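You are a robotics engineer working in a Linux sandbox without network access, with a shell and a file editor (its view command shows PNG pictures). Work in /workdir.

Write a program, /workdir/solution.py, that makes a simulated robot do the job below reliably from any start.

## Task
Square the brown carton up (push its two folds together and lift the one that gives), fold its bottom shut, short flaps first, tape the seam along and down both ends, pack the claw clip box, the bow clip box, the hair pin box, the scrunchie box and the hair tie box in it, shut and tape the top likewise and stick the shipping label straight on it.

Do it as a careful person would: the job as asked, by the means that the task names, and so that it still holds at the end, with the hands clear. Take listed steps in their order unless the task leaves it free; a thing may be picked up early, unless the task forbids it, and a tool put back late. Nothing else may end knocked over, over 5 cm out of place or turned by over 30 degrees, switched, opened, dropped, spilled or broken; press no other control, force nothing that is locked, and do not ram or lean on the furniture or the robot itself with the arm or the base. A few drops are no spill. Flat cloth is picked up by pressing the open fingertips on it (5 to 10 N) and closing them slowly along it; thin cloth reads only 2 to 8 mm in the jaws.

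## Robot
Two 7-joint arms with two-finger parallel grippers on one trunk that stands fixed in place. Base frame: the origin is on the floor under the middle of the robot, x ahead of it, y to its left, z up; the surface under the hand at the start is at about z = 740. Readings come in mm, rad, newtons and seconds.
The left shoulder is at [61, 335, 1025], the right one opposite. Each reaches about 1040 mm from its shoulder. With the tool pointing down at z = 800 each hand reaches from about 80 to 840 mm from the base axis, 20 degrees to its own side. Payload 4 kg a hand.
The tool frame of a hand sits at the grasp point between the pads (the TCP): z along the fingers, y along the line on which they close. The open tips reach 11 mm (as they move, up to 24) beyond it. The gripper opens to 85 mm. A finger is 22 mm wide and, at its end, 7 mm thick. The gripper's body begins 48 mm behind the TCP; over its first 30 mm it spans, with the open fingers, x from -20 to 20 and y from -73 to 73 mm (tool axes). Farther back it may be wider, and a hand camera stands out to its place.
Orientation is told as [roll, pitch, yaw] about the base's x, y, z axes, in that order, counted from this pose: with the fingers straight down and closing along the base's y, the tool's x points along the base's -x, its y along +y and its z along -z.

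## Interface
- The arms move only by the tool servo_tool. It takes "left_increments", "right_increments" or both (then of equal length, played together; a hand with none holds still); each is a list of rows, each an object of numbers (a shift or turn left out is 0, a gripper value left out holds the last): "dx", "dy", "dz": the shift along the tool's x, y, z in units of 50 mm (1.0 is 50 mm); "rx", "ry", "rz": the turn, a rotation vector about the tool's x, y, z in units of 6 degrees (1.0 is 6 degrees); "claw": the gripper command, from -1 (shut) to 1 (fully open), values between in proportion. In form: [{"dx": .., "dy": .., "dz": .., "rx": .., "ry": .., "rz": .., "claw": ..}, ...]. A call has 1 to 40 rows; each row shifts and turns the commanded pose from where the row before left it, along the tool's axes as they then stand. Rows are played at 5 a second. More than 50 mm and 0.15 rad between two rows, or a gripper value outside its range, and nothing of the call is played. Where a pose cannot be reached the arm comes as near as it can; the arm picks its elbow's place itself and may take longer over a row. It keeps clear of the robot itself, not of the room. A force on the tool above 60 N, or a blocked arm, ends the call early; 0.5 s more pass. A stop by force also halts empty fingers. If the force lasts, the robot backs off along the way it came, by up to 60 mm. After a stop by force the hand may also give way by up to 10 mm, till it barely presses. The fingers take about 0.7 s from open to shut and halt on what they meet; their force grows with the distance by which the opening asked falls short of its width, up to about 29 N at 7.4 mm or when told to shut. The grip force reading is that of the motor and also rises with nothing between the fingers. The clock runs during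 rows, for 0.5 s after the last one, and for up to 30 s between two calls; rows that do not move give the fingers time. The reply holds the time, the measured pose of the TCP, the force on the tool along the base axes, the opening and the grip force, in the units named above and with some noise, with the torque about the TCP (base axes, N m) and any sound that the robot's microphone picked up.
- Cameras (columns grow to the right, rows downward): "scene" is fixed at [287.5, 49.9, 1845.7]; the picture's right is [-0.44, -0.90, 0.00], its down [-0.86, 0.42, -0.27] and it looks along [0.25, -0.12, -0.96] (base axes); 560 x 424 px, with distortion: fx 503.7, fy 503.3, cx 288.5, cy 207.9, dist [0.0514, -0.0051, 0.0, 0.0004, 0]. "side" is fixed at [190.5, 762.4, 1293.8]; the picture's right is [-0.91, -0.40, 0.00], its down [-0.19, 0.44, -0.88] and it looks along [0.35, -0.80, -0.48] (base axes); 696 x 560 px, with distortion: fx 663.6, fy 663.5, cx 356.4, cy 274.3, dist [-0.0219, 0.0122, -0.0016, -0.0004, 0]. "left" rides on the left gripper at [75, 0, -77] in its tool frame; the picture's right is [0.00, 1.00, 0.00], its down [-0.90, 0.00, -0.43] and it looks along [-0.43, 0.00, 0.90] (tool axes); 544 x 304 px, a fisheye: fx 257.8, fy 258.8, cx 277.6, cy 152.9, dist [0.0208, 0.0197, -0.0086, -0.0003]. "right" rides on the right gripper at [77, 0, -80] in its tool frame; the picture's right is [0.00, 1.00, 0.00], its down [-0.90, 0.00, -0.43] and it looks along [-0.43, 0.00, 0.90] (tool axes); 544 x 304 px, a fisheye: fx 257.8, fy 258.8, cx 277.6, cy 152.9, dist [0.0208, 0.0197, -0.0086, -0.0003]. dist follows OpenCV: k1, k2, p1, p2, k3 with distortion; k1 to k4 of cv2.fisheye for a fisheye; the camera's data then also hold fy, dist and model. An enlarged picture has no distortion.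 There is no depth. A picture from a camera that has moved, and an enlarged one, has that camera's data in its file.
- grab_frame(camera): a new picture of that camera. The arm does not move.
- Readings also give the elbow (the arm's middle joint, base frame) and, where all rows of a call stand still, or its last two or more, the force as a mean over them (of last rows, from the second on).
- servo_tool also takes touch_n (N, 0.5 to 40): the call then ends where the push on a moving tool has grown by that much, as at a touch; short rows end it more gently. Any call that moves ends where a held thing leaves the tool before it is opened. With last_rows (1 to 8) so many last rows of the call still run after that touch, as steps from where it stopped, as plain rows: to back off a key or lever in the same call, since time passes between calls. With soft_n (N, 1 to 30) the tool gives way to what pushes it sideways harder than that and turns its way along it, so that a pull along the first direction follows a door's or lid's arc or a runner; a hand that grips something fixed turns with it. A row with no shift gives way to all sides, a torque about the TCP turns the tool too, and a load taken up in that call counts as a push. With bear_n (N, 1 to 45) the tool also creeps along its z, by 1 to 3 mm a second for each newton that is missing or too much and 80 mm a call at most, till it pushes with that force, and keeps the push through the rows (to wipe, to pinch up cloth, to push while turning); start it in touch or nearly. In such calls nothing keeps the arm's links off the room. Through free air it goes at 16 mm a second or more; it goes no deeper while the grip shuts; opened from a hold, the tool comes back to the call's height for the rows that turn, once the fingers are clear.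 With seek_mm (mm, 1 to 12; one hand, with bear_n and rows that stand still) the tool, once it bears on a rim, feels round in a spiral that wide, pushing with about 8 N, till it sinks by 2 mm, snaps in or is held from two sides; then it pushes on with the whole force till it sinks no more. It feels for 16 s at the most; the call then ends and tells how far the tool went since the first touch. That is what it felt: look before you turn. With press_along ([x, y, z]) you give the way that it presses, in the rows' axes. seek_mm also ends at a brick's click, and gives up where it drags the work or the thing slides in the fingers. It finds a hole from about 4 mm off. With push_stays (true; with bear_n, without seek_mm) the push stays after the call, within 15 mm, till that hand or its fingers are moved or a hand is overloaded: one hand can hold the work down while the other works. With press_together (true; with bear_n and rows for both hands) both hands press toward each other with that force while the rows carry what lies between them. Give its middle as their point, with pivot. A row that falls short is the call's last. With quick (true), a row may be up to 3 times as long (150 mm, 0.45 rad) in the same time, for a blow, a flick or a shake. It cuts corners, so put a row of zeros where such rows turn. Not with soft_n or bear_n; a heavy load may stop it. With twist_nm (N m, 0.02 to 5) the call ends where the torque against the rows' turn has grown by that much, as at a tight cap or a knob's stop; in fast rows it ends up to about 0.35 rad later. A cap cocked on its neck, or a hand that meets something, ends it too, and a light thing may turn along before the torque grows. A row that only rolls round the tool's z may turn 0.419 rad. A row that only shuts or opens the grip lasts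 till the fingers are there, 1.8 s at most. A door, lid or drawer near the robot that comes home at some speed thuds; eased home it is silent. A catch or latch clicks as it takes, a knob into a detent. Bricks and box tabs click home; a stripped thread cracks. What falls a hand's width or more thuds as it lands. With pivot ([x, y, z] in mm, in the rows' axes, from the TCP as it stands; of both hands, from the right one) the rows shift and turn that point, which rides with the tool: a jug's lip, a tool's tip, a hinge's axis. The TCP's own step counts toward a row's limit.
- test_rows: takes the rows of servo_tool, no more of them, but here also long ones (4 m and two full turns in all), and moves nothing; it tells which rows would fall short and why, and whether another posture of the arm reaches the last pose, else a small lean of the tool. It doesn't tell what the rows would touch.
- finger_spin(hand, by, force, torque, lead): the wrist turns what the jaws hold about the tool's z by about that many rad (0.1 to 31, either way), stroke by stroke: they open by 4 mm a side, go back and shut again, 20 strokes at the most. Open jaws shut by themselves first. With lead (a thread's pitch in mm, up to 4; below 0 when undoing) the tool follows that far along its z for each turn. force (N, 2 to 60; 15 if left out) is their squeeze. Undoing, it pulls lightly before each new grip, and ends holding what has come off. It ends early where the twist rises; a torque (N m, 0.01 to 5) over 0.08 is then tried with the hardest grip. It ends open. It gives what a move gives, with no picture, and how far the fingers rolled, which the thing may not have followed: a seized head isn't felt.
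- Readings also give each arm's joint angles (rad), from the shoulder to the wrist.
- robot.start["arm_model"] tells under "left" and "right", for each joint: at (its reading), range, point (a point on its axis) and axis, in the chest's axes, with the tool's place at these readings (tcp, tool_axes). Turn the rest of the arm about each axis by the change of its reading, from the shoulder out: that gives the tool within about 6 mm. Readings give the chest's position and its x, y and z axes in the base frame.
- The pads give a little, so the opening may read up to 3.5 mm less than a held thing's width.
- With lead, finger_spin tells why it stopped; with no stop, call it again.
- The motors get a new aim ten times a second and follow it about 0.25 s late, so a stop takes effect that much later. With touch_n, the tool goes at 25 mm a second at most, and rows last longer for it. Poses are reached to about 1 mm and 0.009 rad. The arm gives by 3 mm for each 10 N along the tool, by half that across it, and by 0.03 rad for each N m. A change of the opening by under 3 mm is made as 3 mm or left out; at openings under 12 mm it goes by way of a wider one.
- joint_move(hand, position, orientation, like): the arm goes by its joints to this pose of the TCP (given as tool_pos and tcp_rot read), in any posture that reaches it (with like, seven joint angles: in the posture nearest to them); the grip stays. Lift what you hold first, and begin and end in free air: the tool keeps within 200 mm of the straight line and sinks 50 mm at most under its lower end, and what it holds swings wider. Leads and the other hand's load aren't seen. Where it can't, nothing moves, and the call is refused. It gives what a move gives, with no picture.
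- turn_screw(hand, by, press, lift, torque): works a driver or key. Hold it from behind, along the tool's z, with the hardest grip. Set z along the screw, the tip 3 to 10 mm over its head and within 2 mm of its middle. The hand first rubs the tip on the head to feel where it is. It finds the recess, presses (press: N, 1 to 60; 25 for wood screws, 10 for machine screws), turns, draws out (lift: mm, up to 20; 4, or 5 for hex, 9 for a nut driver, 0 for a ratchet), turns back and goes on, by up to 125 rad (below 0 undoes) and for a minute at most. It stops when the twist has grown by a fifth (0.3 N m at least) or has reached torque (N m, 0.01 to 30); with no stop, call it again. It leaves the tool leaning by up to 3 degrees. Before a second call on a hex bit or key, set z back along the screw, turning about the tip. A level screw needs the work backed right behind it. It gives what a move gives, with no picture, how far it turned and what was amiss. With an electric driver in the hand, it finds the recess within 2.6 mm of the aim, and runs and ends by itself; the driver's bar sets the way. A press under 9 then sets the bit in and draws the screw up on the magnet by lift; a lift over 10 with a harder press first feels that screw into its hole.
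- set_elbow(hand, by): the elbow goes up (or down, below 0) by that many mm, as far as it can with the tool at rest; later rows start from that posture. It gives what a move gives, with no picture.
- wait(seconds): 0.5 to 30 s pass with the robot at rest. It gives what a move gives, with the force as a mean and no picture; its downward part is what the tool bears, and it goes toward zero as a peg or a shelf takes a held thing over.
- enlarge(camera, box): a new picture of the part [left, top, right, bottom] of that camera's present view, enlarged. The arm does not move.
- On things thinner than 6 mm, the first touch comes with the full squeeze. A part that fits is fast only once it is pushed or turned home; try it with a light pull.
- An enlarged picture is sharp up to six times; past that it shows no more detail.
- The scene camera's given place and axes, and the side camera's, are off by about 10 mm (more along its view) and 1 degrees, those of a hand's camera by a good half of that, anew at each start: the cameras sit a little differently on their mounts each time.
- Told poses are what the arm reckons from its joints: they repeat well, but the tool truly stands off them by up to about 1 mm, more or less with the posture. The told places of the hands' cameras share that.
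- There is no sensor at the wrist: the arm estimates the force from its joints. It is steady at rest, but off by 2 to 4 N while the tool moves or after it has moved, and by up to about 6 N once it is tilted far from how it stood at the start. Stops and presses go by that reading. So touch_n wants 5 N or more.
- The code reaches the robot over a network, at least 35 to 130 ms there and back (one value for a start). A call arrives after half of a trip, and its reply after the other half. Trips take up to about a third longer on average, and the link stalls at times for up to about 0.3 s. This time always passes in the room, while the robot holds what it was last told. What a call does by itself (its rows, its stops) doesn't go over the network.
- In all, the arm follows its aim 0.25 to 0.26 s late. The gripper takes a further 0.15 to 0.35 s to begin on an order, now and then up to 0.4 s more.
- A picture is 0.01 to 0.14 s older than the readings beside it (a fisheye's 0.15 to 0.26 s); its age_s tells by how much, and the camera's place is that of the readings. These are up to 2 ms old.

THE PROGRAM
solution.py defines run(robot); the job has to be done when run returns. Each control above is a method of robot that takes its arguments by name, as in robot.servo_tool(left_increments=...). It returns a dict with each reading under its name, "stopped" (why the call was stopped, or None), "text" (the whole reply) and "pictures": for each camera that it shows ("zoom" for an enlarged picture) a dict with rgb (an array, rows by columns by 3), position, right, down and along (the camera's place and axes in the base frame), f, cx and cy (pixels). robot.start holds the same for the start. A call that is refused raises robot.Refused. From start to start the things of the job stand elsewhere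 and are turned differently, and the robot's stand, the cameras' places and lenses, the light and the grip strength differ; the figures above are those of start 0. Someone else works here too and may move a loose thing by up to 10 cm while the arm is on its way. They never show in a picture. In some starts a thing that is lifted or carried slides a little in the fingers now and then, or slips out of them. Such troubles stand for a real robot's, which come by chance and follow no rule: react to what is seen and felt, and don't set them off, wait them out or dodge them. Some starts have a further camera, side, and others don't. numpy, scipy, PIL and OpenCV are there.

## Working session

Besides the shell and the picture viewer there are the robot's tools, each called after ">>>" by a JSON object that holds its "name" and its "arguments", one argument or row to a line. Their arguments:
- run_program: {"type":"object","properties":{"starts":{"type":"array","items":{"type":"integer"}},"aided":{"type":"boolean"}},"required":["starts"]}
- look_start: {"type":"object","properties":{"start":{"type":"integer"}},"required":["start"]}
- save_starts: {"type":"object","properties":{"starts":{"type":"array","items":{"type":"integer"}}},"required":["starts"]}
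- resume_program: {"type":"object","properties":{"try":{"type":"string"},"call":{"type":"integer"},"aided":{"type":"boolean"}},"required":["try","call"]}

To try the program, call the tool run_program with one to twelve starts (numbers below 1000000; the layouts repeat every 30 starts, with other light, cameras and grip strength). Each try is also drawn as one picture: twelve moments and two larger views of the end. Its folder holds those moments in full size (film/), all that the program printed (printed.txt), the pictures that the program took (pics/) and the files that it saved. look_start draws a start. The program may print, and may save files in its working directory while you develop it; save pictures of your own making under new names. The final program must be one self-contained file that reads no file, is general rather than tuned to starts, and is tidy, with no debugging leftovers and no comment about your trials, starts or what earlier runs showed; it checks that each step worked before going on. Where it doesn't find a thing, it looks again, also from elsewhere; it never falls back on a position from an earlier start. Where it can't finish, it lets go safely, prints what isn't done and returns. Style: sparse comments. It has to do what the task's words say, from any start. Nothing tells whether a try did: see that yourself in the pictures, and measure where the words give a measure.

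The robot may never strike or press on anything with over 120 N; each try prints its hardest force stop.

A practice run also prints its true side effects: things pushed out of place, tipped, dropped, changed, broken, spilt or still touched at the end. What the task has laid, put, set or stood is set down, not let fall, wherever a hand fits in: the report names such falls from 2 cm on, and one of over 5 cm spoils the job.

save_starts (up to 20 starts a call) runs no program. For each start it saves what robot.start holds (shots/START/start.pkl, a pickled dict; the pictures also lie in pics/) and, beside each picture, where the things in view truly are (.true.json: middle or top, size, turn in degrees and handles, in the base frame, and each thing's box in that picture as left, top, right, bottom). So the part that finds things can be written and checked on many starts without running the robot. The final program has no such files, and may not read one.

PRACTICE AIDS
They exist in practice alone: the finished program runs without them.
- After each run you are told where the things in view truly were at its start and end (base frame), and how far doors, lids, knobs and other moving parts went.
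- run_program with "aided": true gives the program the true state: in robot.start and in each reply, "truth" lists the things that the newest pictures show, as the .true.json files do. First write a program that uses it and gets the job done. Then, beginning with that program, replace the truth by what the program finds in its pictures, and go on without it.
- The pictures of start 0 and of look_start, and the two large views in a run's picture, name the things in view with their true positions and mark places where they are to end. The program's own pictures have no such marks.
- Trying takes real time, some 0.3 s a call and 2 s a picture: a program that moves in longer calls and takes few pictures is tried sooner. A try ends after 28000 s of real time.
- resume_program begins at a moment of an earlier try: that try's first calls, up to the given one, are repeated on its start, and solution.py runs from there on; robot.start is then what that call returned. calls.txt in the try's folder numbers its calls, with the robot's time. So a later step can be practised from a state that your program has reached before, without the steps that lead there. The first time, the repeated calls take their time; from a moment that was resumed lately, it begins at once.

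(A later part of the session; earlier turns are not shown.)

```bash
cd /workdir; cat src/core.py
```

```text
import re

import cv2
import numpy as np
from scipy.optimize import least_squares
from scipy.spatial.transform import Rotation

DEG = np.pi/180
X, Y, Z = np.eye(3)
DOWN = np.diag([-1., 1., -1.])
HANDS = ('left', 'right')
TABLE = 740.


class Failed(Exception):
    pass


def V(*a):
    return np.array(a, float)


def norm(v):
    return np.linalg.norm(v, axis=-1)


def unit(v):
    return v/norm(v)[..., None]


def level(v):
    return unit(V(v[0], v[1], 0))


def heading(deg):
    return V(np.cos(deg*DEG), np.sin(deg*DEG), 0)


def bearing(v):
    return np.arctan2(v[1], v[0])/DEG


def across(v):
    return np.cross(Z, v)


def wrap(deg, period=360):
    return (deg+period/2) % period-period/2


def at_height(p, z):
    return V(p[0], p[1], z)


def turn(axis, deg):
    return Rotation.from_rotvec(unit(axis)*deg*DEG).as_matrix()


def rotvec(R):
    return Rotation.from_matrix(R).as_rotvec()


def frame(z, x):
    z = unit(z)
    x = unit(x-z*(z @ x))
    return np.column_stack([x, np.cross(z, x), z])


def first_good(options, score, good=30):
    """The first option that scores well, or else the best."""
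    scored = []
    for option in options:
        scored.append((score(option), option))
        if scored[-1][0] >= good:
            return option
    return max(scored, key=lambda s: s[0])[1]


def tip_reach(gap):
    return 24.3-57*(1-np.sqrt(1-(gap/114-.103)**2))


def at_tip(tip, R, gap=0.):
    return tip-R[:, 2]*tip_reach(gap), R


def shift(pose, d):
    return pose[0]+d, pose[1]


def steps_between(a, b, step, angle):
    return max(1, int(np.ceil(max(norm(b[0]-a[0])/step, norm(rotvec(a[1].T @ b[1]))/DEG/angle)-1e-6)))


def line(a, b, n):
    w = rotvec(a[1].T @ b[1])
    return [(a[0]+(b[0]-a[0])*k/n, a[1] @ Rotation.from_rotvec(w*k/n).as_matrix()) for k in range(1, n+1)]


def dense(start, ways, step=40., angle=8.):
    """Fills in rows between the given poses, equally many for each hand."""
    out = {h: [] for h in ways}
    for k in range(max(map(len, ways.values()))):
        ends = {h: (out[h][-1] if out[h] else start[h], w[min(k, len(w)-1)]) for h, w in ways.items()}
        n = max(steps_between(*e, step, angle) for e in ends.values())
        for h, e in ends.items():
            out[h] += line(*e, n)
    return out


class Arm:
    """Kinematics for many postures at once."""
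    RADII = V(58, 60, 52, 52, 58, 50, 48)
    HAND = V((0, 0, 0, 20), (-10, 0, -108, 47), (0, 42, -65, 30), (0, -42, -65, 30), (84, 0, -102, 21), (58, 0, -157, 35))

    def __init__(self, start, hand):
        m = start['arm_model'][hand]
        origin, axes = V(*start['chest position']), np.array(start['chest axes']).T
        self.zero = V(*m['at'])
        self.low, self.high = np.array(m['range']).T
        self.points = np.array(m['point']) @ axes.T+origin
        self.axes = unit(np.array(m['axis'])) @ axes.T
        self.tcp, self.tool = axes @ m['tcp']+origin, axes @ np.array(m['tool_axes']).T
        self.cross = np.array([np.cross(a, np.eye(3)).T for a in self.axes])
        self.shoulder = self.points[1]
        self.load = np.zeros((0, 4))

    def forward(self, Q):
        d = (Q-self.zero)[:, :, None, None]
        turns = np.eye(3)+np.sin(d)*self.cross+(1-np.cos(d))*(self.cross @ self.cross)
        R, t = np.tile(np.eye(3), (len(Q), 1, 1)), np.zeros((len(Q), 3))
        P, A = [], []
        for i in range(7):
            P.append(R @ self.points[i]+t)
            A.append(R @ self.axes[i])
            R = R @ turns[:, i]
            t = P[-1]-R @ self.points[i]
        return R @ self.tcp+t, R @ self.tool, np.stack(P, 1), np.stack(A, 1)

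    def solve(self, Q, pose, rounds):
        """Moves the joints as little as possible, as the arm's own control does."""
        for k in range(rounds+1):
            p, R, P, A = self.forward(Q)
            e = np.c_[(pose[0]-p)/300, rotvec(pose[1] @ R.transpose(0, 2, 1))]
            if k == rounds:
                return Q, norm(e)
            Jt = np.concatenate([np.cross(A, p[:, None]-P)/300, A], 2)
            dq = (Jt @ np.linalg.solve(Jt.transpose(0, 2, 1) @ Jt+1e-3*np.eye(6), e[..., None]))[..., 0]
            dq *= np.minimum(1, .4/(np.abs(dq).max(1, keepdims=True)+1e-9))
            Q = np.clip(Q+dq, self.low, self.high)

    def balls(self, Q):
        """Middles and radii of balls that cover the links, the fingertips, the hand and its load."""
        p, R, P, _ = self.forward(Q)
        shoulder, elbow, wrist, flange = P[:, 1], P[:, 3], P[:, 5], P[:, 6]
        links = np.stack([.4*shoulder+.6*elbow, elbow, (2*elbow+wrist)/3, (elbow+2*wrist)/3, wrist, (wrist+flange)/2, flange], 1)
        hand = np.r_[self.HAND, self.load]
        return np.concatenate([links, p[:, None]+hand[:, :3] @ R.transpose(0, 2, 1)], 1), np.r_[self.RADII, hand[:, 3]]


class Room:
    """What the arms must keep clear of: the table, the wall on its right, and boxes around things."""

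    def __init__(self):
        self.wall, self.edge = -500., 200.
        self.boxes = {}
        self.put('pole', V(-35, 0, 0), 0, (80, 80, 1200))

    def put(self, name, middle, yaw, size):
        self.boxes[name] = at_height(middle, TABLE), turn(Z, yaw), V(size[0]/2, size[1]/2, size[2])

    def distance(self, P, skip=()):
        d = P[..., 1]-self.wall
        if 'table' not in skip:
            d = np.minimum(d, P[..., 2]-TABLE)
        for name, (middle, R, half) in self.boxes.items():
            if name.split()[0] not in skip:
                o = np.abs((P-middle) @ R)-half
                d = np.minimum(d, norm(np.maximum(o, 0))+np.minimum(o.max(-1), 0))
        return d


class Bot:
    """Moves the arms along poses, each a place and a rotation matrix."""

    def __init__(self, robot):
        self.robot, self.last = robot, robot.start
        self.arm = {h: Arm(robot.start, h) for h in HANDS}
        self.room = Room()
        self.random = np.random.default_rng(0)
        self.aim = {h: self.pose(h) for h in HANDS}
        self.heard, self.carrying = '', set()

    def call(self, name, **args):
        reply = getattr(self.robot, name)(**args)
        if 'left_tool_pos' in reply:
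            self.last = reply
        self.heard += ' '.join(row for row in reply['text'].split('\n') if row.startswith('heard'))
        return reply

    def pose(self, h):
        return V(*self.last[h+'_tool_pos']), Rotation.from_euler('xyz', self.last[h+'_tcp_rot']).as_matrix() @ DOWN

    def joints(self, h):
        return V(*self.last[h+'_joint angles'])

    def force(self, h):
        return V(*self.last[h+'_wrist_force'])

    def gap(self, h):
        return self.last[h+'_finger_gap']

    def lag(self, h):
        """How far the tool stands off its aim, which grows with the force on it."""
        return self.pose(h)[0]-self.aim[h][0]

    def wait(self, seconds):
        self.call('wait', seconds=seconds)

    def rows(self, h, path, gap):
        rows, (p, R) = [], self.aim[h]
        for q, S in path:
            values = np.r_[R.T @ (q-p)/50, rotvec(R.T @ S)/DEG/6]
            rows.append(dict(zip(('dx', 'dy', 'dz', 'rx', 'ry', 'rz'), values.tolist())))
            p, R = q, S
        if gap is not None:
            rows[0]['claw'] = float(np.clip(gap/42.5-1, -1, 1))
        return rows

    def rows_off_wall(self, path):
        arm, Q = self.arm['right'], self.joints('right')[None]
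        for k, pose in enumerate(path):
            Q, _ = arm.solve(Q, pose, 2)
            if arm.balls(Q)[0][0, 1, 1] < self.room.wall+68:
                return k
        return len(path)

    def play(self, paths, gaps, **options):
        """Plays the rows; tells whether an expected touch ended them."""
        done, total = 0, len(next(iter(paths.values())))
        while done < total:
            n = min(40, total-done)
            if 'right' in paths and self.rows_off_wall(paths['right'][done:done+n]) < n:
                self.call('set_elbow', hand='right', by=300)
                n = max(self.rows_off_wall(paths['right'][done:done+n]), min(n, 3))
            part = {h: p[done:done+n] for h, p in paths.items()}
            increments = {h+'_increments': self.rows(h, p, gaps.get(h)) for h, p in part.items()}
            reply = self.call('servo_tool', **increments, **options)
            done += n
            short = [row for row in reply['text'].split('\n') if 'out of reach' in row]
            trouble = reply['stopped'] or (short and short[0])
            for h, p in part.items():
                self.aim[h] = self.pose(h) if trouble else p[-1]
            if trouble:
                if 'as much as was asked' in trouble:
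                    return True
                if 'left the tool' in trouble and not any(h+' hand' in trouble for h in self.carrying):
                    row = done-n+int(re.search(r'\d+', trouble)[0])
                    return self.play(dense(self.aim, {h: p[row-1:] for h, p in paths.items()}), gaps, **options)
                raise Failed(trouble)
        return False

    def go(self, h, *poses, step=40., angle=8., gap=None, **options):
        return self.play(dense(self.aim, {h: poses}, step, angle), {h: gap}, **options)

    def both(self, *pairs, step=40., angle=8., **options):
        ways = {h: [pair[i] for pair in pairs] for i, h in enumerate(HANDS)}
        return self.play(dense(self.aim, ways, step, angle), {}, **options)

    def nudge(self, h, d, **options):
        return self.go(h, shift(self.aim[h], d), **options)

    def grip(self, h, gap):
        self.play({h: [self.aim[h]]*6}, {h: gap})

    def clearance(self, h, Q, touch, alone):
        """With touch, the hand is at work: it may meet the table and the things named."""
        B, r = self.arm[h].balls(Q)
        free = self.room.distance(B)-r
        if touch is not None:
            free[:, 5:7] = self.room.distance(B[:, 5:7], touch)-r[5:7]
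            free[:, 7] = 1e3
            free[:, 8:] = self.room.distance(B[:, 8:], ('table', *touch))-r[8:]+15
        for side, arm in self.arm.items():
            trunk = np.linspace(at_height(arm.shoulder, 700), arm.shoulder, 6)
            free[:, 3:] = np.minimum(free[:, 3:], norm(B[:, 3:, None]-trunk).min(2)-r[3:]-55)
            if side != h and not alone:
                other, radii = arm.balls(self.joints(side)[None])
                free = np.minimum(free, (norm(B[:, :, None]-other[0])-radii).min(2)-r+15)
        return free.min(1)

    def hand_room(self, poses):
        """How near the gripper comes to anything but the table and the carton."""
        B = np.array([p+Arm.HAND[1:, :3] @ R.T for p, R in poses])
        return (self.room.distance(B, ('table', 'carton'))-Arm.HAND[1:, 3]).min()

    def follow(self, h, Q, start, route, touch=None, alone=False):
        """Where each posture ends on this route, and its least margin on the way."""
        arm, margin = self.arm[h], np.full(len(Q), 1e3)
        for pose in dense({h: start}, {h: route}, 50, 10)[h]:
            Q, miss = arm.solve(Q, pose, 3)
            joint = np.minimum(Q-arm.low, arm.high-Q).min(1)*250
            margin = np.minimum.reduce([margin, joint, self.clearance(h, Q, touch, alone), 100-miss*2e4])
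        return Q, margin

    def postures(self, h, route, touch, alone):
        seeds = self.random.uniform((-1.8, 0, -2, .5, -2.8, -1.9, -2.9), (1.8, 1.9, 2, 2.4, 2.8, 1.9, 2.9), (128, 7))
        seeds[0] = self.joints(h)
        Q, miss = self.arm[h].solve(seeds, route[0], 25)
        Q = Q[np.argsort(miss)[:max(1, np.sum(miss < 2e-3))]]
        return Q, self.follow(h, Q, route[0], route, touch, alone)[1]

    def ease(self, h, route, touch=('carton',), alone=True):
        """The margin that the best posture keeps on this route."""
        return self.postures(h, route, touch, alone)[1].max()

    def directly(self, h, route, touch=('carton',), alone=False):
        """The margin kept by going to the route in a straight line and along it."""
        q, there = self.follow(h, self.joints(h)[None], self.aim[h], route[:1])
        return min(there[0]+10, self.follow(h, q, route[0], route, touch, alone)[1][0])

    def choose(self, h, routes, touch=('carton',)):
        """A route that the arm can take as it stands, or else the easiest."""
        route = first_good(routes, lambda r: self.directly(h, r, touch), 25)
        return route if self.directly(h, route, touch) >= 25 else first_good(routes, lambda r: self.ease(h, r, touch, False))

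    def swing(self, h, A, B):
        """The margin kept by going from postures to postures by the joints."""
        return np.min([self.clearance(h, A+(B-A)*k, None, False) for k in np.linspace(.1, 1, 19)], 0)+10

    def go_round(self, h, goals):
        arm, here = self.arm[h], self.joints(h)
        goals = goals[self.random.integers(len(goals), size=300)]
        Q = np.clip((here+goals)/2+self.random.normal(0, .4, goals.shape), arm.low+.15, arm.high-.15)
        margin = np.minimum(self.swing(h, here, Q), self.swing(h, Q, goals))
        places, turns = arm.forward(Q)[:2]
        for i in np.argsort(3*np.abs(Q-here).max(1)-np.minimum(margin, 40))[:12]:
            if margin[i] > 10 and self.jump(h, (places[i], turns[i]), Q[i]):
                return

    def stage(self, h, route, gap=None, touch=('carton',), alone=False):
        """Goes to the route's first pose, in a posture that is good for all of it."""
        for detours in (2, 1, 0):
            here, best = self.joints(h), self.directly(h, route, touch, alone)
            if best >= 25:
                break
            Q, along = self.postures(h, route, touch, alone)
            margin = np.minimum(along, self.swing(h, here, Q))
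            for i in np.argsort(3*np.abs(Q-here).max(1)-np.minimum(margin, 55))[:8]:
                if margin[i] > max(best+8, min(10, along.max()-10)*bool(detours), 0) and self.jump(h, route[0], Q[i]):
                    best = margin[i]
                    break
            if best >= min(10, along.max()-10) or not detours:
                break
            self.go_round(h, Q[along > min(along.max()-10, 30)])
        if best < 0:
            raise Failed(f'the {h} arm has no clear way')
        self.go(h, route[0], gap=gap)
        return best

    def stage_both(self, pairs, gap):
        for i, h in enumerate(HANDS):
            self.stage(h, [pair[i] for pair in pairs], gap, alone=True)

    def ease_both(self, pairs):
        return min(self.ease(h, [pair[i] for pair in pairs]) for i, h in enumerate(HANDS))

    def park(self, h, gap=None):
        place = V(430, 330 if h == 'left' else max(-400, self.room.wall+215), 1110)
        poses = [(place, frame(-Z, heading(yaw))) for yaw in (0, 60, -60, 120, -120)]
        self.stage(h, [max(poses, key=lambda pose: min(self.directly(h, [pose]), 40))], gap)

    def jump(self, h, pose, like):
        angles = Rotation.from_matrix(pose[1] @ DOWN.T).as_euler('xyz')
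        try:
            reply = self.call('joint_move', hand=h, position=pose[0].tolist(), orientation=angles.tolist(), like=like.tolist())
        except self.robot.Refused:
            return False
        self.aim[h] = self.pose(h)
        if reply['stopped']:
            raise Failed(reply['stopped'])
        return True
```

```bash
cd /workdir; cat src/geo.py src/cam.py src/eyes.py src/see_truth.py src/calib0.py
```

```text
LONG, SHORT, HIGH, FLAP, FLAT = 213.5, 153.5, 95., 73., 357.
TOP_UPSIDE_DOWN, TOP_UPRIGHT = TABLE+FLAP+HIGH+1, TABLE+HIGH
GUN_AXIS, LABEL_HEIGHT, TRAY_FLOOR = TABLE+29, TABLE+75, TABLE+4
BOXES = {'claw clip box': V(85, 46, 34), 'bow clip box': V(80, 50, 26), 'hair pin box': V(70, 36, 20),
         'scrunchie box': V(54, 54, 34), 'hair tie box': V(75, 40, 28)}
# Two stacks in the middle, clear of the short flaps' swing: how far aside, at what height, and whether held by its length.
PACKING = {'claw clip box': (-27, TABLE+4), 'bow clip box': (-28, TABLE+38), 'hair pin box': (38, TABLE+7.5, True),
           'scrunchie box': (42, TABLE+27.5), 'hair tie box': (-4, TABLE+64)}


def lean(n, r, deg):
    """Fingers toward n, the hand standing back along r by deg, its camera on the outer side."""
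    c, s = np.cos(deg*DEG), np.sin(deg*DEG)
    return frame(n*c-r*s, -n*s-r*c)


def touching(point, normal, R, gap=0.):
    """The pose in which the fingertips just meet a face."""
    return at_tip(point+normal*(10*abs(R[:, 0] @ normal)+(gap/2+6)*abs(R[:, 1] @ normal)), R, gap)


def on_flap(hinge, inward, angle, R, out=55):
    c, s = np.cos(angle*DEG), np.sin(angle*DEG)
    normal = Z*s-inward*c
    return touching(hinge+out*(Z*c+inward*s)+2*normal, normal, R)


def lifted(pair, height):
    return [shift(pose, height*Z) for pose in pair]


STANCES = [(side, outward) for outward in (0, 10, 20) for side in (1, -1)]


def beside_fold(u, side, outward):
    return turn(u, -outward) @ frame(-Z, side*across(u))


def at_folds(fold, u, stance, angle, press, height=0.):
    """Both hands on the flat carton's folds while the right one rises by angle.

    They start leaning outward, so that the edges of their tips push between the two layers.
    """
    v, upright = across(u), beside_fold(u, *stance)
    fold = fold+Z*stance[1]*.17
    diagonal = (210+147*np.cos(angle*DEG))*u+147*np.sin(angle*DEG)*Z
    back = np.interp(angle, (60, 90), (15, 38))
    over = turn(v, np.interp(angle, (24, 50, 90), (15, -12, -21)))
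    left, right = turn(v, -back) @ upright, over @ upright
    depth = np.interp(angle, (24, 50), (1.5-height, 12))
    return [at_tip(fold+(press-7)*u+(7*np.sin(back*DEG)+np.interp(angle, (24, 50), (height, 1.2)))*Z, left),
            at_tip(fold+diagonal+5*Z+7*over @ u-press*unit(diagonal)+depth*right[:, 2], right)]


def at_right_wall(fold, u, angle, stance):
    c, s = np.cos(angle*DEG), np.sin(angle*DEG)
    return at_tip(fold+(216+max(147*c, 127*c))*u+(127*s+3)*Z, beside_fold(u, *stance))


def turning(start, end, h, tilt, slope, side):
    """One hand's poses that come to an end wall, carry the carton from start to end, and leave it.

    Start and end hold a place, the long axis and a roll: 0 lying, 90 bottom up, 180 lying again, 270 upright.
    """
    (a, u, roll), (b, w, next_roll) = start, end

    def pose(k, half, raised=0.):
        rolled = (next_roll-roll)*k
        axis = turn(Z, wrap(bearing(w)-bearing(u))*k) @ u
        bottom = turn(axis, -roll-rolled) @ -across(axis)
        height = (HIGH/2+FLAP*(bottom[2] > 0))*abs(bottom[2])+(SHORT/2+1.75)*norm(bottom[:2])
        middle = at_height(a+(b-a)*k, TABLE+height+raised)-20*(next_roll == 270)*bottom
        n = axis if h == 'left' else -axis
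        return touching(middle-n*half, -n, lean(n, turn(axis, tilt-rolled) @ Z, slope) @ turn(Z, side), 56)

    def over(k):
        return shift(pose(k, 150), Z*(1000-pose(k, 150)[0][2]))

    hold, lift = LONG/2-3.25, 1.5+7*(next_roll != roll)
    return ([over(0), pose(0, 135), pose(0, 118)],
            [pose(0, hold)]+[pose(k, hold, lift) for k in np.linspace(0, 1, 19)]+[pose(1, hold, -1)],
            [pose(1, 113), pose(1, 135), over(1)])


def at_short_flaps(place, t, top, angle):
    return [on_flap(at_height(place, top-6)-n*LONG/2, n, angle, lean(n, Z, np.interp(angle, (20, 90), (92, 72)))) for n in (-t, t)]


def at_long_flaps(place, t, top, angle, slope):
    g, slope, out = across(t), np.interp(angle, (0, 80), (72, slope)), np.interp(angle, (30, 80), (55, 46))
    return [on_flap(at_height(place, top-2)-n*SHORT/2, n, angle, lean(n, Z, slope), out) for n in (-g, g)]


def in_long_flaps(place, t, top, angle):
    g = across(t)
    return [on_flap(at_height(place, top-2)+n*SHORT/2, n, angle, lean(-n, Z, 75), 58) for n in (g, -g)]


def on_seam(place, t, top):
    return at_tip(at_height(place+30*t, top), frame(-Z, t), 50)


def beside_seam(place, t, top):
    g = across(t)
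    return at_tip(at_height(place+10*t-58*g, top+4), turn(g, -15) @ frame(lean(g, Z, 55)[:, 2], t))


def gun_grip(slant, reach=181., depth=3.):
    """The tool's pose in the gun's axes, which stand at the roller: x from the handle, z along the roller."""
    return V(-reach, 30, depth), frame(X*np.sin(slant*DEG)-Z*np.cos(slant*DEG), X)


def holding_gun(roller, axes, grip):
    return roller+axes @ grip[0], axes @ grip[1]


def hanging(t, tilt):
    return frame(across(t), -(Z*np.cos(tilt*DEG)+t*np.sin(tilt*DEG)))


# Places of the roller: along the seam, above the top, and the gun's tilt.
TAPE_START = (-165, 60, 0), (-150, -45, 0), (-130, -45, 0)
TAPE_FIRST_END = (-109, -45, 0), (-110, -2, 0), (-116, 10, 0), (-112, 18, 0), (-100, 18, 0), (-100, 7.5, 0), (-45, 7.5, 0)
TAPE_TOP = (20, 7.5, 10), (95, 8, 40)
TAPE_FAR_END = (104, 8, 50), (112, 13, 52), (124, 8, 57), (126, -14, 62), (108, -16, 62), (108, -60, 62)
TAPE_LEAVE = (150, -58, 44), (155, 60, 25), (60, 70, 0)
TAPE_PASS = TAPE_START, TAPE_FIRST_END, TAPE_TOP, TAPE_FAR_END, TAPE_LEAVE


def taping(place, t, top, grip, *stretches):
    return [holding_gun(at_height(place+a*t, top+z), hanging(t, tilt), grip) for s in stretches for a, z, tilt in s]


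def label_pinch(side):
    """The tool's pose in the label's axes (x toward its far end, z up), pointing side degrees to the right of x."""
    d = heading(-side)
    return at_tip(V(-33, min(side, 45)*12/45, 0), frame(d, across(d)))


def project(c, P):
    d = np.asarray(P, float)-c['position']
    x, y, z = d @ c['right'], d @ c['down'], d @ c['along']
    k = c.get('dist')
    if c.get('model') == 'fisheye':
        r = np.hypot(x, y)+1e-9
        t = np.arctan2(r, z)
        m = t*(1+k[0]*t**2+k[1]*t**4+k[2]*t**6+k[3]*t**8)/r
        x, y = x*m, y*m
    else:
        x, y = x/z, y/z
        if k is not None:
            r2 = x*x+y*y
            m = 1+k[0]*r2+k[1]*r2**2+k[4]*r2**3
            x, y = x*m+2*k[2]*x*y+k[3]*(r2+2*x*x), y*m+k[2]*(r2+2*y*y)+2*k[3]*x*y
    return np.stack([c['f']*x+c['cx'], c.get('fy', c['f'])*y+c['cy']], -1)


def rays(c, uv):
    uv = np.asarray(uv, float)
    K = np.array([[c['f'], 0, c['cx']], [0, c.get('fy', c['f']), c['cy']], [0, 0, 1]])
    undistort = cv2.fisheye.undistortPoints if c.get('model') == 'fisheye' else cv2.undistortPoints
    n = undistort(uv.reshape(-1, 1, 2), K, np.asarray(c.get('dist', np.zeros(5)), float)).reshape(-1, 2)
    return unit(n[:, :1]*c['right']+n[:, 1:]*c['down']+c['along']).reshape(uv.shape[:-1]+(3,))


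def on_plane(c, uv, z):
    d = rays(c, uv)
    return c['position']+d*((z-c['position'][2])/d[..., 2])[..., None]


def viewpoint(target, along, distance, up):
    """The tool pose whose camera looks at the target, with up at the picture's top."""
    R = frame(along, up) @ turn(Y, 25.5)
    return target-unit(along)*distance-R @ V(76, 0, -78), R


class Eyes(Bot):
    """Knows where the things are."""

    def __init__(self, robot):
        super().__init__(robot)
        self.mount = {h: np.zeros(6) for h in HANDS}
        self.place, self.axis, self.roll = None, -Y, 0
        self.opened = self.flaps_in = self.shut = self.gun_taken = False

    def top(self):
        return TOP_UPSIDE_DOWN if self.roll == 90 else TOP_UPRIGHT

    def picture(self, h):
        self.wait(.5)
        return self.call('grab_frame', camera=h)['pictures'][h]

    def look(self, h, target, along, distance, ups):
        """Brings the hand's camera to see the target clear of the fingers."""
        poses = [viewpoint(target, along, distance, up) for up in ups]
        other = HANDS[h == 'left']
        if norm((self.aim[other][0]-target)[:2]) < 330 and not self.holding_down:
            self.park(other)
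        self.stage(h, self.choose(h, [[pose] for pose in poses], ()), 85, ())
        return self.picture(h)

    holding_down = False

    def note_carton(self):
        size = (220, 160, self.top()-TABLE+FLAP*np.cos(self.long_flaps*DEG)) if self.roll % 180 else (220, 240, 160)
        self.room.put('carton', self.place, bearing(self.axis), size)

    long_flaps = short_flaps = 0

    def note_gun(self, roller, axes):
        yaw = bearing(axes[:, 0])
        self.room.put('gun handle', roller+axes @ V(-225, 30, 0), yaw, (150, 26, 46))
        self.room.put('gun roll', roller+axes @ V(-108, 58, 0), yaw, (104, 104, 58))
        self.room.put('gun roller', roller+axes @ V(-25, 10, 0), yaw, (78, 48, 58))

    def note_leaflet(self, middle, yaw):
        R = turn(Z, yaw) @ turn(X, -33)
        self.room.boxes['leaflet'] = at_height(middle, TABLE+133)+R[:, 1]*60, R, V(212, 62, 160)

    def note_grip(self):
        p, R = self.in_hand
        balls = V((0, 0, 0, 28), (-108, 58, 0, 56), (-270, 30, 0, 25))
        self.arm['left'].load = np.c_[(balls[:, :3]-p) @ R, balls[:, 3]]

    def survey_views(self, h):
        s = 1 if h == 'left' else -1
        target = V(500, 130 if h == 'left' else -210, TABLE)
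        views = ((0, 0, 0), (20, 180, 45), (15, -90, 90), (25, 90, -20), (0, 0, -80), (22, 0, -125))
        return [self.look(h, target, heading(s*side)*np.sin(tilt*DEG)-Z*np.cos(tilt*DEG), 420, [heading(s*up)])
                for tilt, side, up in views]

class Eyes(Eyes):
    def tr(self, name):
        return TRUTH[name]
    def survey(self):
        B, r = self.arm['right'].balls(self.joints('right')[None])
        self.room.wall = min(-500, (B[0, :, 1]-r).min()-25)
        self.room.put('things', V(560, 0, 0), 0, (700, 1300, 110)); self.room.put('leaflet', V(880, 0, 0), 0, (300, 900, 265))
        self.park('right', 85); self.survey_views('left'); self.park('left'); self.survey_views('right')
        del self.room.boxes['things']
        L = LAYOUT or layout(); self.room.edge, self.room.wall = L[0], L[1]
        l = TRUTH.get('carton leaflet') or dict(centre=(L[0]+500, L[1]+650, 873), yaw=-90); self.note_leaflet(V(*l['centre']), l['yaw'])
        t = self.tr('white order tray'); self.room.put('tray', V(*t['centre']), t['yaw'], (215, 205, 38))
        l = self.tr('shipping label'); self.label = V(*l['centre']); a = heading(l['yaw']+90); self.room.put('feeder', self.label+a*60, bearing(a), (110, 100, 106))
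        self.gun = self.gun_truth(); self.note_gun(*self.gun)
        c = self.tr('brown carton'); self.place, self.axis = at_height(c['centre'], TABLE), heading(c['yaw'])
    def gun_truth(self):
        g = self.tr('blue tape gun'); G = turn(Z, g['yaw']); return at_height(g['handles'][0], GUN_AXIS)+G @ V(237.5, -30, 0), G
    def see_flat(self):
        v = across(self.axis); self.look('left', self.place+73*self.axis-40*v, -Z, 400, [v, -v])
        if REAL: c = self.tr('brown carton'); self.place, self.axis = at_height(c['centre'], TABLE), heading(c['yaw'])
        return self.place-105*self.axis, self.axis
    looked = False; seen = 0
    def see_lying(self):
        v = across(self.axis); self.room.put('carton', self.place+50*self.axis, bearing(self.axis), (330, 240, 160))
        self.look('left', self.place+50*Z, v*.5-Z*.87, 380, [-v, self.axis, -self.axis, v])
        self.seen += 1
        if not REAL: return 38 if self.seen == 1 else 87
        c = self.tr('brown carton'); self.place, self.axis = at_height(c['centre'], TABLE), heading(c['yaw'])
        angle = self.tr('brown carton left wall')['now']
        if angle > 84: self.place = self.place+self.axis*SHORT/2*np.cos(angle*DEG); self.note_carton()
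        return angle
    def see_carton(self, h='left'):
        self.note_carton(); v = across(self.axis)
        self.look(h, at_height(self.place, self.top()), -Z, 300 if self.roll == 90 else 330, [v, -self.axis, self.axis, -v])
        if REAL:
            c = self.tr('brown carton'); i = self.tr('brown carton inside'); old = self.place, self.axis
            if self.roll in (90, 270): self.place = at_height(i['top'], TABLE)
            self.axis = heading(bearing(self.axis)+wrap(c['yaw']-bearing(self.axis), 180))
            print('    carton off', self.place-old[0], '%.1f' % wrap(bearing(self.axis)-bearing(old[1])))
        self.note_carton()
    def see_gun(self):
        roller, G = self.gun; self.holding_down = True
        self.look('left', roller+G @ V(-150, 30, 0), -Z, 300, [X, -Y, Y]); self.holding_down = False
        self.gun = self.gun_truth(); self.note_gun(*self.gun); return self.gun
    def see_grip(self):
        self.picture('left'); p, R = self.pose('left'); p0, R0 = self.in_hand; s0 = np.arcsin(R0[0, 2])/DEG
        if REAL:
            g = self.tr('blue tape gun'); A = R @ R0.T; h, m = (V(*g['handles'][0])-p) @ A, (V(*g['centre'])-p) @ A
            sag = np.arctan2(h[2]-m[2], m[0]-h[0])/DEG; S = turn(Y, sag); m = m @ S
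            self.in_hand = gun_grip(s0+sag, m[0]+142, -m[2]); print('    grip slant %.0f -> %.1f' % (s0, s0+sag), self.in_hand[0], self.gap('left'), self.last['left_grip_force'])
        elif SAG: self.in_hand = gun_grip(38, 194)
        self.note_grip()
    def see_tape(self):
        t = -self.axis
        for h, n in (('right', -t), ('left', t)):
            self.look(h, at_height(self.place+108*n, self.top()-20), -n*.64-Z*.77, 220, [n, across(n), -across(n)])
    def see_box(self, name):
        t = self.tr(name); self.look('right', V(*t['centre']), -Z, 250, [X, Y, -Y, -X]); t = self.tr(name)
        return V(*t['centre']), heading(t['yaw'])
    def see_label(self):
        self.look('left', self.label, -Z, 240, [X, -Y, Y]); l = self.tr('shipping label'); a = heading(l['yaw']+90)
        self.label = V(*l['centre']); self.room.put('feeder', self.label+a*60, bearing(a), (110, 100, 106))
        return self.label, a
from scipy.optimize import least_squares
def shifted(c, e):
    A = np.array([c['right'], c['down'], c['along']]).T
    B = A @ Rot.from_rotvec(e[3:]*D).as_matrix()
    return dict(c, position=c['position']+A @ e[:3], right=B[:, 0], down=B[:, 1], along=B[:, 2])
def table_view(c, z, box, s):
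    xs = np.arange(box[0], box[1], 1/s); ys = np.arange(box[2], box[3], 1/s)
    P = np.stack(np.broadcast_arrays(xs[:, None], ys[None], z), -1)
    uv = project(c, P).astype(np.float32); H, W = c['rgb'].shape[:2]
    d = P-c['position']; n = np.linalg.norm(d, axis=-1)
    ok = (uv[..., 0] > 3) & (uv[..., 0] < W-4) & (uv[..., 1] > 3) & (uv[..., 1] < H-4) & (d @ c['along'] > .45*n) & (-d[..., 2] > .5*n)
    return cv2.remap(c['rgb'], uv[..., 0], uv[..., 1], cv2.INTER_CUBIC), ok, uv
def finger_mask(c):
    H, W = c['rgb'].shape[:2]; m = np.zeros((H, W), np.uint8)
    for s in (1, -1):
        cv2.fillPoly(m, [np.int32([(c['cx']+s*x, y) for x, y in ((70, 180), (125, 180), (165, 230), (235, 230), (260, H), (0, H), (0, 275), (100, 275), (75, 230))])], 1)
    return m > 0
def calibrate(views, z=760., s=1.):
    box = (200, 950, -720, 620); sift = cv2.SIFT_create(1500, contrastThreshold=0.012); F = []
    for c in views:
        im, ok, uv = table_view(c, z, box, s)
        ok &= cv2.remap(np.uint8(~finger_mask(c)), uv[..., 0], uv[..., 1], cv2.INTER_NEAREST) > 0
        g = cv2.cvtColor(im, cv2.COLOR_RGB2GRAY); g = np.uint8(np.clip(g*(140/np.median(g[ok])), 0, 255))
        kp, de = sift.detectAndCompute(g, cv2.erode(np.uint8(ok), np.ones((9, 9))))
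        xy = np.array([k.pt for k in kp])-0.25
        P = np.c_[box[0]+xy[:, 1]/s, box[2]+xy[:, 0]/s, np.full(len(xy), z)]
        d = rays(c, project(c, P)); F.append((d @ np.array([c['right'], c['down'], c['along']]).T, de, P))
    I, J, A, B = [], [], [], []
    for i in range(len(views)):
        for j in range(i):
            for m, n in cv2.BFMatcher().knnMatch(F[i][1], F[j][1], k=2):
                if m.distance < .75*n.distance and np.linalg.norm(F[i][2][m.queryIdx]-F[j][2][m.trainIdx]) < 150:
                    I.append(i); J.append(j); A.append(F[i][0][m.queryIdx]); B.append(F[j][0][m.trainIdx])
    I, J, A, B = map(np.array, (I, J, A, B))
    def miss(e):
        C = [shifted(c, e) for c in views]; O = np.array([c['position'] for c in C]); M = np.array([[c['right'], c['down'], c['along']] for c in C])
        a = np.einsum('ni,nij->nj', A, M[I]); b = np.einsum('ni,nij->nj', B, M[J]); n = np.cross(a, b)
        return np.einsum('ni,ni->n', O[I]-O[J], n)/np.linalg.norm(n, axis=1)
    e = np.zeros(6); prior = V(6, 6, 6, .7, .7, .7)
    for gate in (25, 6, 2.5):
        keep = np.abs(miss(e)) < gate
        e = least_squares(lambda x: np.r_[miss(x)[keep], 2*x/prior], e, loss='soft_l1', f_scale=gate/4).x
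    return e, int(keep.sum()), float(np.std(miss(e)[keep])), np.bincount(np.r_[I[keep], J[keep]])
```

```bash
cd /workdir; cat src/dev.py src/dev2.py build.py sim.py tmp/show.py; cat src/layouts.py | cut -c1-600
```

```text
import pickle, time
np.set_printoptions(precision=1, suppress=True, linewidth=200)
TRUTH = {}; SEEN = []
import builtins
def print(*a, **k):
    with open('log.txt', 'a') as f: builtins.print(*a, **k, file=f)
    if str(a[0]).startswith(('Not done', 'RESULT')): builtins.print(*a, **k)
_call = Bot.call
def _dev_call(self, name, **a):
    r = _call(self, name, **a)
    for t in r.get('truth', []): TRUTH[t['name']] = t
    SEEN[:] = [t['name'] for t in r.get('truth', [])]
    if name == "set_elbow": print("    set_elbow")
    if r.get('stopped') and 'left the tool' not in r['stopped']: print('    STOP', r['stopped'][:80], 't=%.0f' % r['t'], r['left_wrist_force'], r['right_wrist_force'])
    return r
Bot.call = _dev_call
_stage = Bot.stage
def _dev_stage(self, h, poses, *a, **k):
    m = _stage(self, h, poses, *a, **k)
    if m < 10: print("    stage", h, "margin %.0f" % m)
    return m
Bot.stage = _dev_stage
def save(name, p):
    cv2.imwrite(name+'.png', p['rgb'][:, :, ::-1]); pickle.dump(p, open(name+'.pkl', 'wb'))
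def snap(b, cam, name):
    p = b.call('grab_frame', camera=cam)['pictures'][cam]; save(name, p); return p
def zoom_at(b, cam, P, rad, name):
    c = b.call('grab_frame', camera=cam)['pictures'][cam]; uv = project(c, P); r = rad/norm(P-c['position'])*c['f']; H, W = c['rgb'].shape[:2]
    box = [max(0, uv[0]-r), max(0, uv[1]-r*H/W), min(W, uv[0]+r), min(H, uv[1]+r*H/W)]
    try: save(name, b.call('enlarge', camera=cam, box=[int(v) for v in box])['pictures']['zoom'])
    except b.robot.Refused: save(name, c)
def state(b, tag='', look=True):
    if look: b.call('grab_frame', camera='scene')
    s = tag+' t=%.0f' % b.last['t']
    for h in HANDS: s += ' %s%s' % (h[0], str(np.round(b.force(h)).astype(int).tolist()).replace(' ', ''))
    s += ' '+' '.join(''.join(w[0] for w in n.split()[2:])+'=%.0f' % t['now'] for n, t in sorted(TRUTH.items()) if 'now' in t and n in SEEN and abs(t['now']) > .9)
    if 'brown carton' in SEEN:
        c = TRUTH['brown carton']; s += ' | c%s y%.0f t%.0f' % (str([int(v) for v in c['centre']]).replace(' ', ''), c['yaw'], c['tilt'])
    print(s)

import sys, copy, traceback
DATA = []; STATES = {}; RESUME = None; LAST = 99; FIRST = 0; SHOT = [0]
_picture = Job.picture
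def _dev_picture(self, h):
    p = _picture(self, h)
    tag = [f.name for f in traceback.extract_stack() if f.name.startswith(('see_', 'survey'))]
    DATA.append(dict(tag=tag[0] if tag else '', hand=h, pic=p, pose=self.pose(h), gap=self.gap(h), t=self.last['t'], truth=copy.deepcopy(TRUTH), seen=list(SEEN),
                     me={k: copy.deepcopy(v) for k, v in self.__dict__.items() if k not in ('robot', 'last', 'arm', 'room', 'random', 'views', 'steps', 'attempt')}))
    return p
Job.picture = _dev_picture
def shot(b, name):
    SHOT[0] += 1
    try: zoom_at(b, 'side' if 'side' in CAMS else 'scene', at_height(b.place, 830), 260, 'z%02d_%s' % (SHOT[0], name))
    except Exception as e: print('no shot', e)
def _watch(name):
    f = getattr(Job, name)
    def g(self, *a, **k):
        try: return f(self, *a, **k)
        finally:
            if WATCH: shot(self, name)
            state(self, name, bool(WATCH))
    g.__name__ = name; setattr(Job, name, g)
WATCH = 1
for _n in 'push_folds set_creases turn_carton spread_long_flaps fold_short_flaps fold_long_flaps hold_seam take_gun run_tape put_gun_back pack stick_label'.split(): _watch(_n)
def run(robot):
    global CAMS
    if RESUME:
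        d = pickle.loads(RESUME); b = Job.__new__(Job); b.carrying = set(); b.__dict__.update(d['job']); b.robot = robot; TRUTH.update(d['truth']); CAMS = d['cams']
        b.arm = {h: Arm.__new__(Arm) for h in HANDS}; b.room = Room(); b.room.__dict__.update(d['room'])
        for h in HANDS: b.arm[h].__dict__.update(d['arm'][h])
        b.wait(.5)
        for h in HANDS:
            if norm(b.lag(h)) > 3 and norm(b.force(h)) < 5: print('RESYNC', h, b.lag(h)); b.aim[h] = b.pose(h)
    else:
        b = Job(robot); CAMS = list(robot.start['pictures'])
        for t in robot.start.get('truth', []): TRUTH[t['name']] = t
    steps = b.steps(); count = [FIRST]; attempt = b.attempt
    def dev_attempt(step, *a, **k):
        if step in [s[1] for s in steps] and sys._getframe(1).f_code.co_name == 'work':
            STATES[count[0]] = (b.last['t'], pickle.dumps(dict(job={k: v for k, v in b.__dict__.items() if k not in ('robot', 'arm', 'room', 'steps', 'attempt')}, truth=TRUTH, cams=CAMS, room=b.room.__dict__, arm={h: b.arm[h].__dict__ for h in HANDS})))
            print('#%d' % count[0], steps[count[0]][0], 't=%.0f' % b.last['t']); count[0] += 1
        return attempt(step, *a, **k)
    b.attempt = dev_attempt; b.steps = lambda: steps[FIRST:LAST]
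    t0 = time.time()
    try: b.work(); print('RESULT %.0f s real' % (time.time()-t0))
    finally:
        pickle.dump(DATA, open('data.pkl', 'wb')); pickle.dump(STATES, open('states.pkl', 'wb'))
"""python3 build.py [truth|real|final] [KEY=VALUE ...] [resume=RUN:STEP]"""
import sys, glob, pickle, re, py_compile
mode = sys.argv[1]
files = dict(truth='core cam dev layouts geo eyes see_truth job dev2', real='core cam dev geo vision see job dev2', final='core cam geo vision see job')[mode].split()
s = ''.join(open(f'/workdir/src/{f}.py').read() for f in files)
for a in sys.argv[2:]:
    k, v = a.split('=', 1)
    if k == 'resume':
        r, n = v.split(':'); d = glob.glob(f'/workdir/runs/{r}*')[0]; t, blob = pickle.load(open(d+'/states.pkl', 'rb'))[int(n)]
        s += f'RESUME = {blob!r}\nFIRST = {n}\n'; print(d, 't', t)
        print(''.join([l for l in open(d+'/calls.txt') if any(abs(float(x)-t) < .11 for x in re.findall(r'\d+\.\d+', l)[:1])][-3:]))
    elif k == 'add': s += open(v).read()
    else: s += f'{k} = {v}\n'
open('/workdir/solution.py', 'w').write(s); py_compile.compile('/workdir/solution.py', doraise=True)
"""Kinematic dry run of the job on the 30 layouts: python3 sim.py [layouts]"""
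import sys, os; os.environ['OMP_NUM_THREADS'] = '1'
from off import *
import numpy as np, io, contextlib, traceback
A = pickle.load(open('/workdir/tmp/layouts.pkl', 'rb'))
def go(k):
    open('/tmp/job%d.py' % k, 'w').write(open('src/job.py').read().replace('span() < flat-4', 'True'))
    G = load('src/core.py', 'src/cam.py', 'src/geo.py', 'src/eyes.py', 'src/see_truth.py', '/tmp/job%d.py' % k, 'src/explain.py'); globals().update(G)
    G.update(TRUTH=A[k], LAYOUT=A[k]['edges'], REAL=False, SAG=int(os.environ.get('SAG', 0)))
    log = []; where = ['']
    class Sim(Fake):
        def __init__(s):
            super().__init__(k); s.arm = {h: Arm(s.start, h) for h in HANDS}; s.q = {h: V(*s.start[h+'_joint angles']) for h in HANDS}
            b = Bot(s); s.cmd = dict(b.aim); s.gaps = dict(left=85, right=85); s.n = 0; s.jumps = 0
        def reply(s, text=''):
            s.n += 1; r = dict(text=text+'\nheard: rip snap', stopped=None, pictures=dict(left=0, right=0))
            for h in HANDS:
                p, R = s.cmd[h]; r.update({h+'_tool_pos': p, h+'_tcp_rot': Rotation.from_matrix(R @ DOWN.T).as_euler('xyz'), h+'_joint angles': s.q[h], h+'_finger_gap': s.gaps[h], h+'_wrist_force': Z*0})
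            return r
        def servo_tool(s, **a):
            for h in HANDS:
                for row in a.get(h+'_increments', ()):
                    p, R = s.cmd[h]; d = V(row['dx'], row['dy'], row['dz'])*50; w = V(row['rx'], row['ry'], row['rz'])*6*DEG
                    assert norm(d) < 50 and norm(w) < .15
                    s.cmd[h] = p+R @ d, R @ Rotation.from_rotvec(w).as_matrix(); Q, miss = s.arm[h].solve(s.q[h][None], s.cmd[h], 3); s.q[h] = Q[0]
                    if 'claw' in row: s.gaps[h] = (row['claw']+1)*42.5+3 if row['claw'] > -1 else 22
                    if miss[0] > .006:
                        if not any(l[0] == 'MISS' and l[1] == where[0].split('/')[-1] for l in log): log.append(('MISS', where[0].split('/')[-1], h[0]))
                        continue
                    B, r = s.arm[h].balls(Q); m = min((J.room.distance(B[0, :5])-r[:5]).min(), (J.room.distance(B[0, 5:7], ('carton',))-r[5:7]).min())
                    if m < -3 and not any(l[0] == 'HIT' and l[1] == where[0].split('/')[-1] for l in log): log.append(('HIT', where[0].split('/')[-1], h[0], int(m)))
            return s.reply()
        def joint_move(s, hand, position, orientation, like):
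            s.q[hand] = V(*like); s.cmd[hand] = V(*position), Rotation.from_euler('xyz', orientation).as_matrix() @ DOWN; s.jumps += 1; return s.reply()
        def set_elbow(s, hand, by):
            arm = s.arm[hand]; q = s.q[hand][None]
            for _ in range(25):
                c = [arm.solve(q+d*V(0, 0, .05, 0, 0, 0, 0), s.cmd[hand], 3) for d in (1, -1)]
                c = [x[0] for x in c if x[1][0] < 1e-3]+[q]; q = max(c, key=lambda Q: arm.balls(Q)[0][0, 1, 2])
            s.q[hand] = q[0]; return s.reply()
        def wait(s, seconds): return s.reply()
        def grab_frame(s, camera): return s.reply()
    st = Bot.stage
    def stage(self, h, *a, **kw):
        where[0] = '/'.join(f.name for f in traceback.extract_stack()[:-1] if f.name not in ('attempt', 'work', 'go', '<module>', 'worker', 'mapstar', 'stage', 'stage_both', '<listcomp>') and f.filename == '<string>')+str(self.roll)
        why = lambda: explain(self, h, a[0], a[2] if len(a) > 2 else ('carton',), kw.get('alone', len(a) > 3 and a[3]))
        w = where[0]
        try: m = st(self, h, *a, **kw)
        except Failed:
            if sum(f.name == 'stage' for f in traceback.extract_stack()) > 1: raise
            log.append(('/'.join(w.split('/')[-2:]), h[0], 'X', why())); Q, m = self.postures(h, a[0], ('carton',), True)
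            self.jump(h, a[0][0], Q[m.argmax()]); return 0
        if m < int(os.environ.get('LIM', 8)): log.append((w.split('/')[-1], h[0], int(m), why()))
        return m
    Bot.stage = stage
    def attempt(self, step, *args, times=1): return step(*args)
    Job.attempt = attempt
    s = Sim(); J = Job(s); end = 'ok'
    try: [step[1](*step[2:]) for step in J.steps()]
    except Failed as e: end = 'FAIL %s' % e
    return '%2d %s calls %d jumps %d spot %s %s' % (k, end, s.n, s.jumps, str(J.work_place()[0][:2])+' %.0f' % bearing(J.work_place()[1]), ' '.join(':'.join(map(str, l)) for l in log))
if __name__ == '__main__':
    from multiprocessing import Pool
    with Pool(2) as p:
        for r in p.imap(go, list(map(int, sys.argv[1:])) or range(30)): print(r, flush=True)
import pickle, sys, cv2, numpy as np, glob
def tile(ims, cols, w=None, names=None):
    w = w or ims[0].shape[1]; h = int(w*ims[0].shape[0]/ims[0].shape[1]); out = np.zeros((h*-(-len(ims)//cols), w*cols, 3), np.uint8)
    for i, im in enumerate(ims):
        if im.ndim == 2: im = np.dstack([im]*3)
        t = cv2.resize(np.ascontiguousarray(im[:, :, ::-1]), (w, h), interpolation=cv2.INTER_AREA)
        cv2.putText(t, str(names[i] if names else i), (3, 12), 0, .42, (0, 255, 255)); out[i//cols*h:(i//cols+1)*h, i % cols*w:(i % cols+1)*w] = t
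    cv2.imwrite('/workdir/tmp/m.png', out)
def data(run): return pickle.load(open(glob.glob('/workdir/runs/%s*/data.pkl' % run)[0], 'rb'))
if __name__ == '__main__':
    D = data(sys.argv[1]); idx = eval(sys.argv[2]) if len(sys.argv) > 2 else range(len(D)); idx = [i for i in idx if i < len(D)]
    tile([D[i]['pic']['rgb'] for i in idx], int(sys.argv[3]) if len(sys.argv) > 3 else 6, int(sys.argv[4]) if len(sys.argv) > 4 else 320, ['%d %s %s' % (i, D[i]['tag'], D[i]['hand'][0]) for i in idx])

REAL = True; LAYOUT = None; SAG = 0
EDGES = [(535, -15, 332, -708), (383, -13, 196, -668), (441, -56, 208, -668), (474, -54, 256, -704), (532, 1, 336, -680), (537, 28, 264, -572), (460, 4, 260, -648), (469, 49, 300, -532), (546, 103, 304, -588), (488, 5, 256, -604), (471, 47, 260, -644), (595, 143, 396, -556), (541, -48, 372, -696), (440, 16, 236, -600), (505, 66, 292, -588), (444, -99, 220, -708), (525, 92, 264, -580), (470, 13, 240, -656), (616, 81, 340, -612), (600, -1, 348, -672), (600, -110, 404, -716), (444, -20, 216, -596), (523, -22, 296, -700), (500, -21, 296, -760), (476, 91, 304, -568), (538, -64, 324, -764), (562, -3
def layout():
    c = TRUTH['brown carton']['centre']; return min(EDGES, key=lambda e: np.hypot(e[0]-c[0], e[1]-c[1]))[2:]
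```

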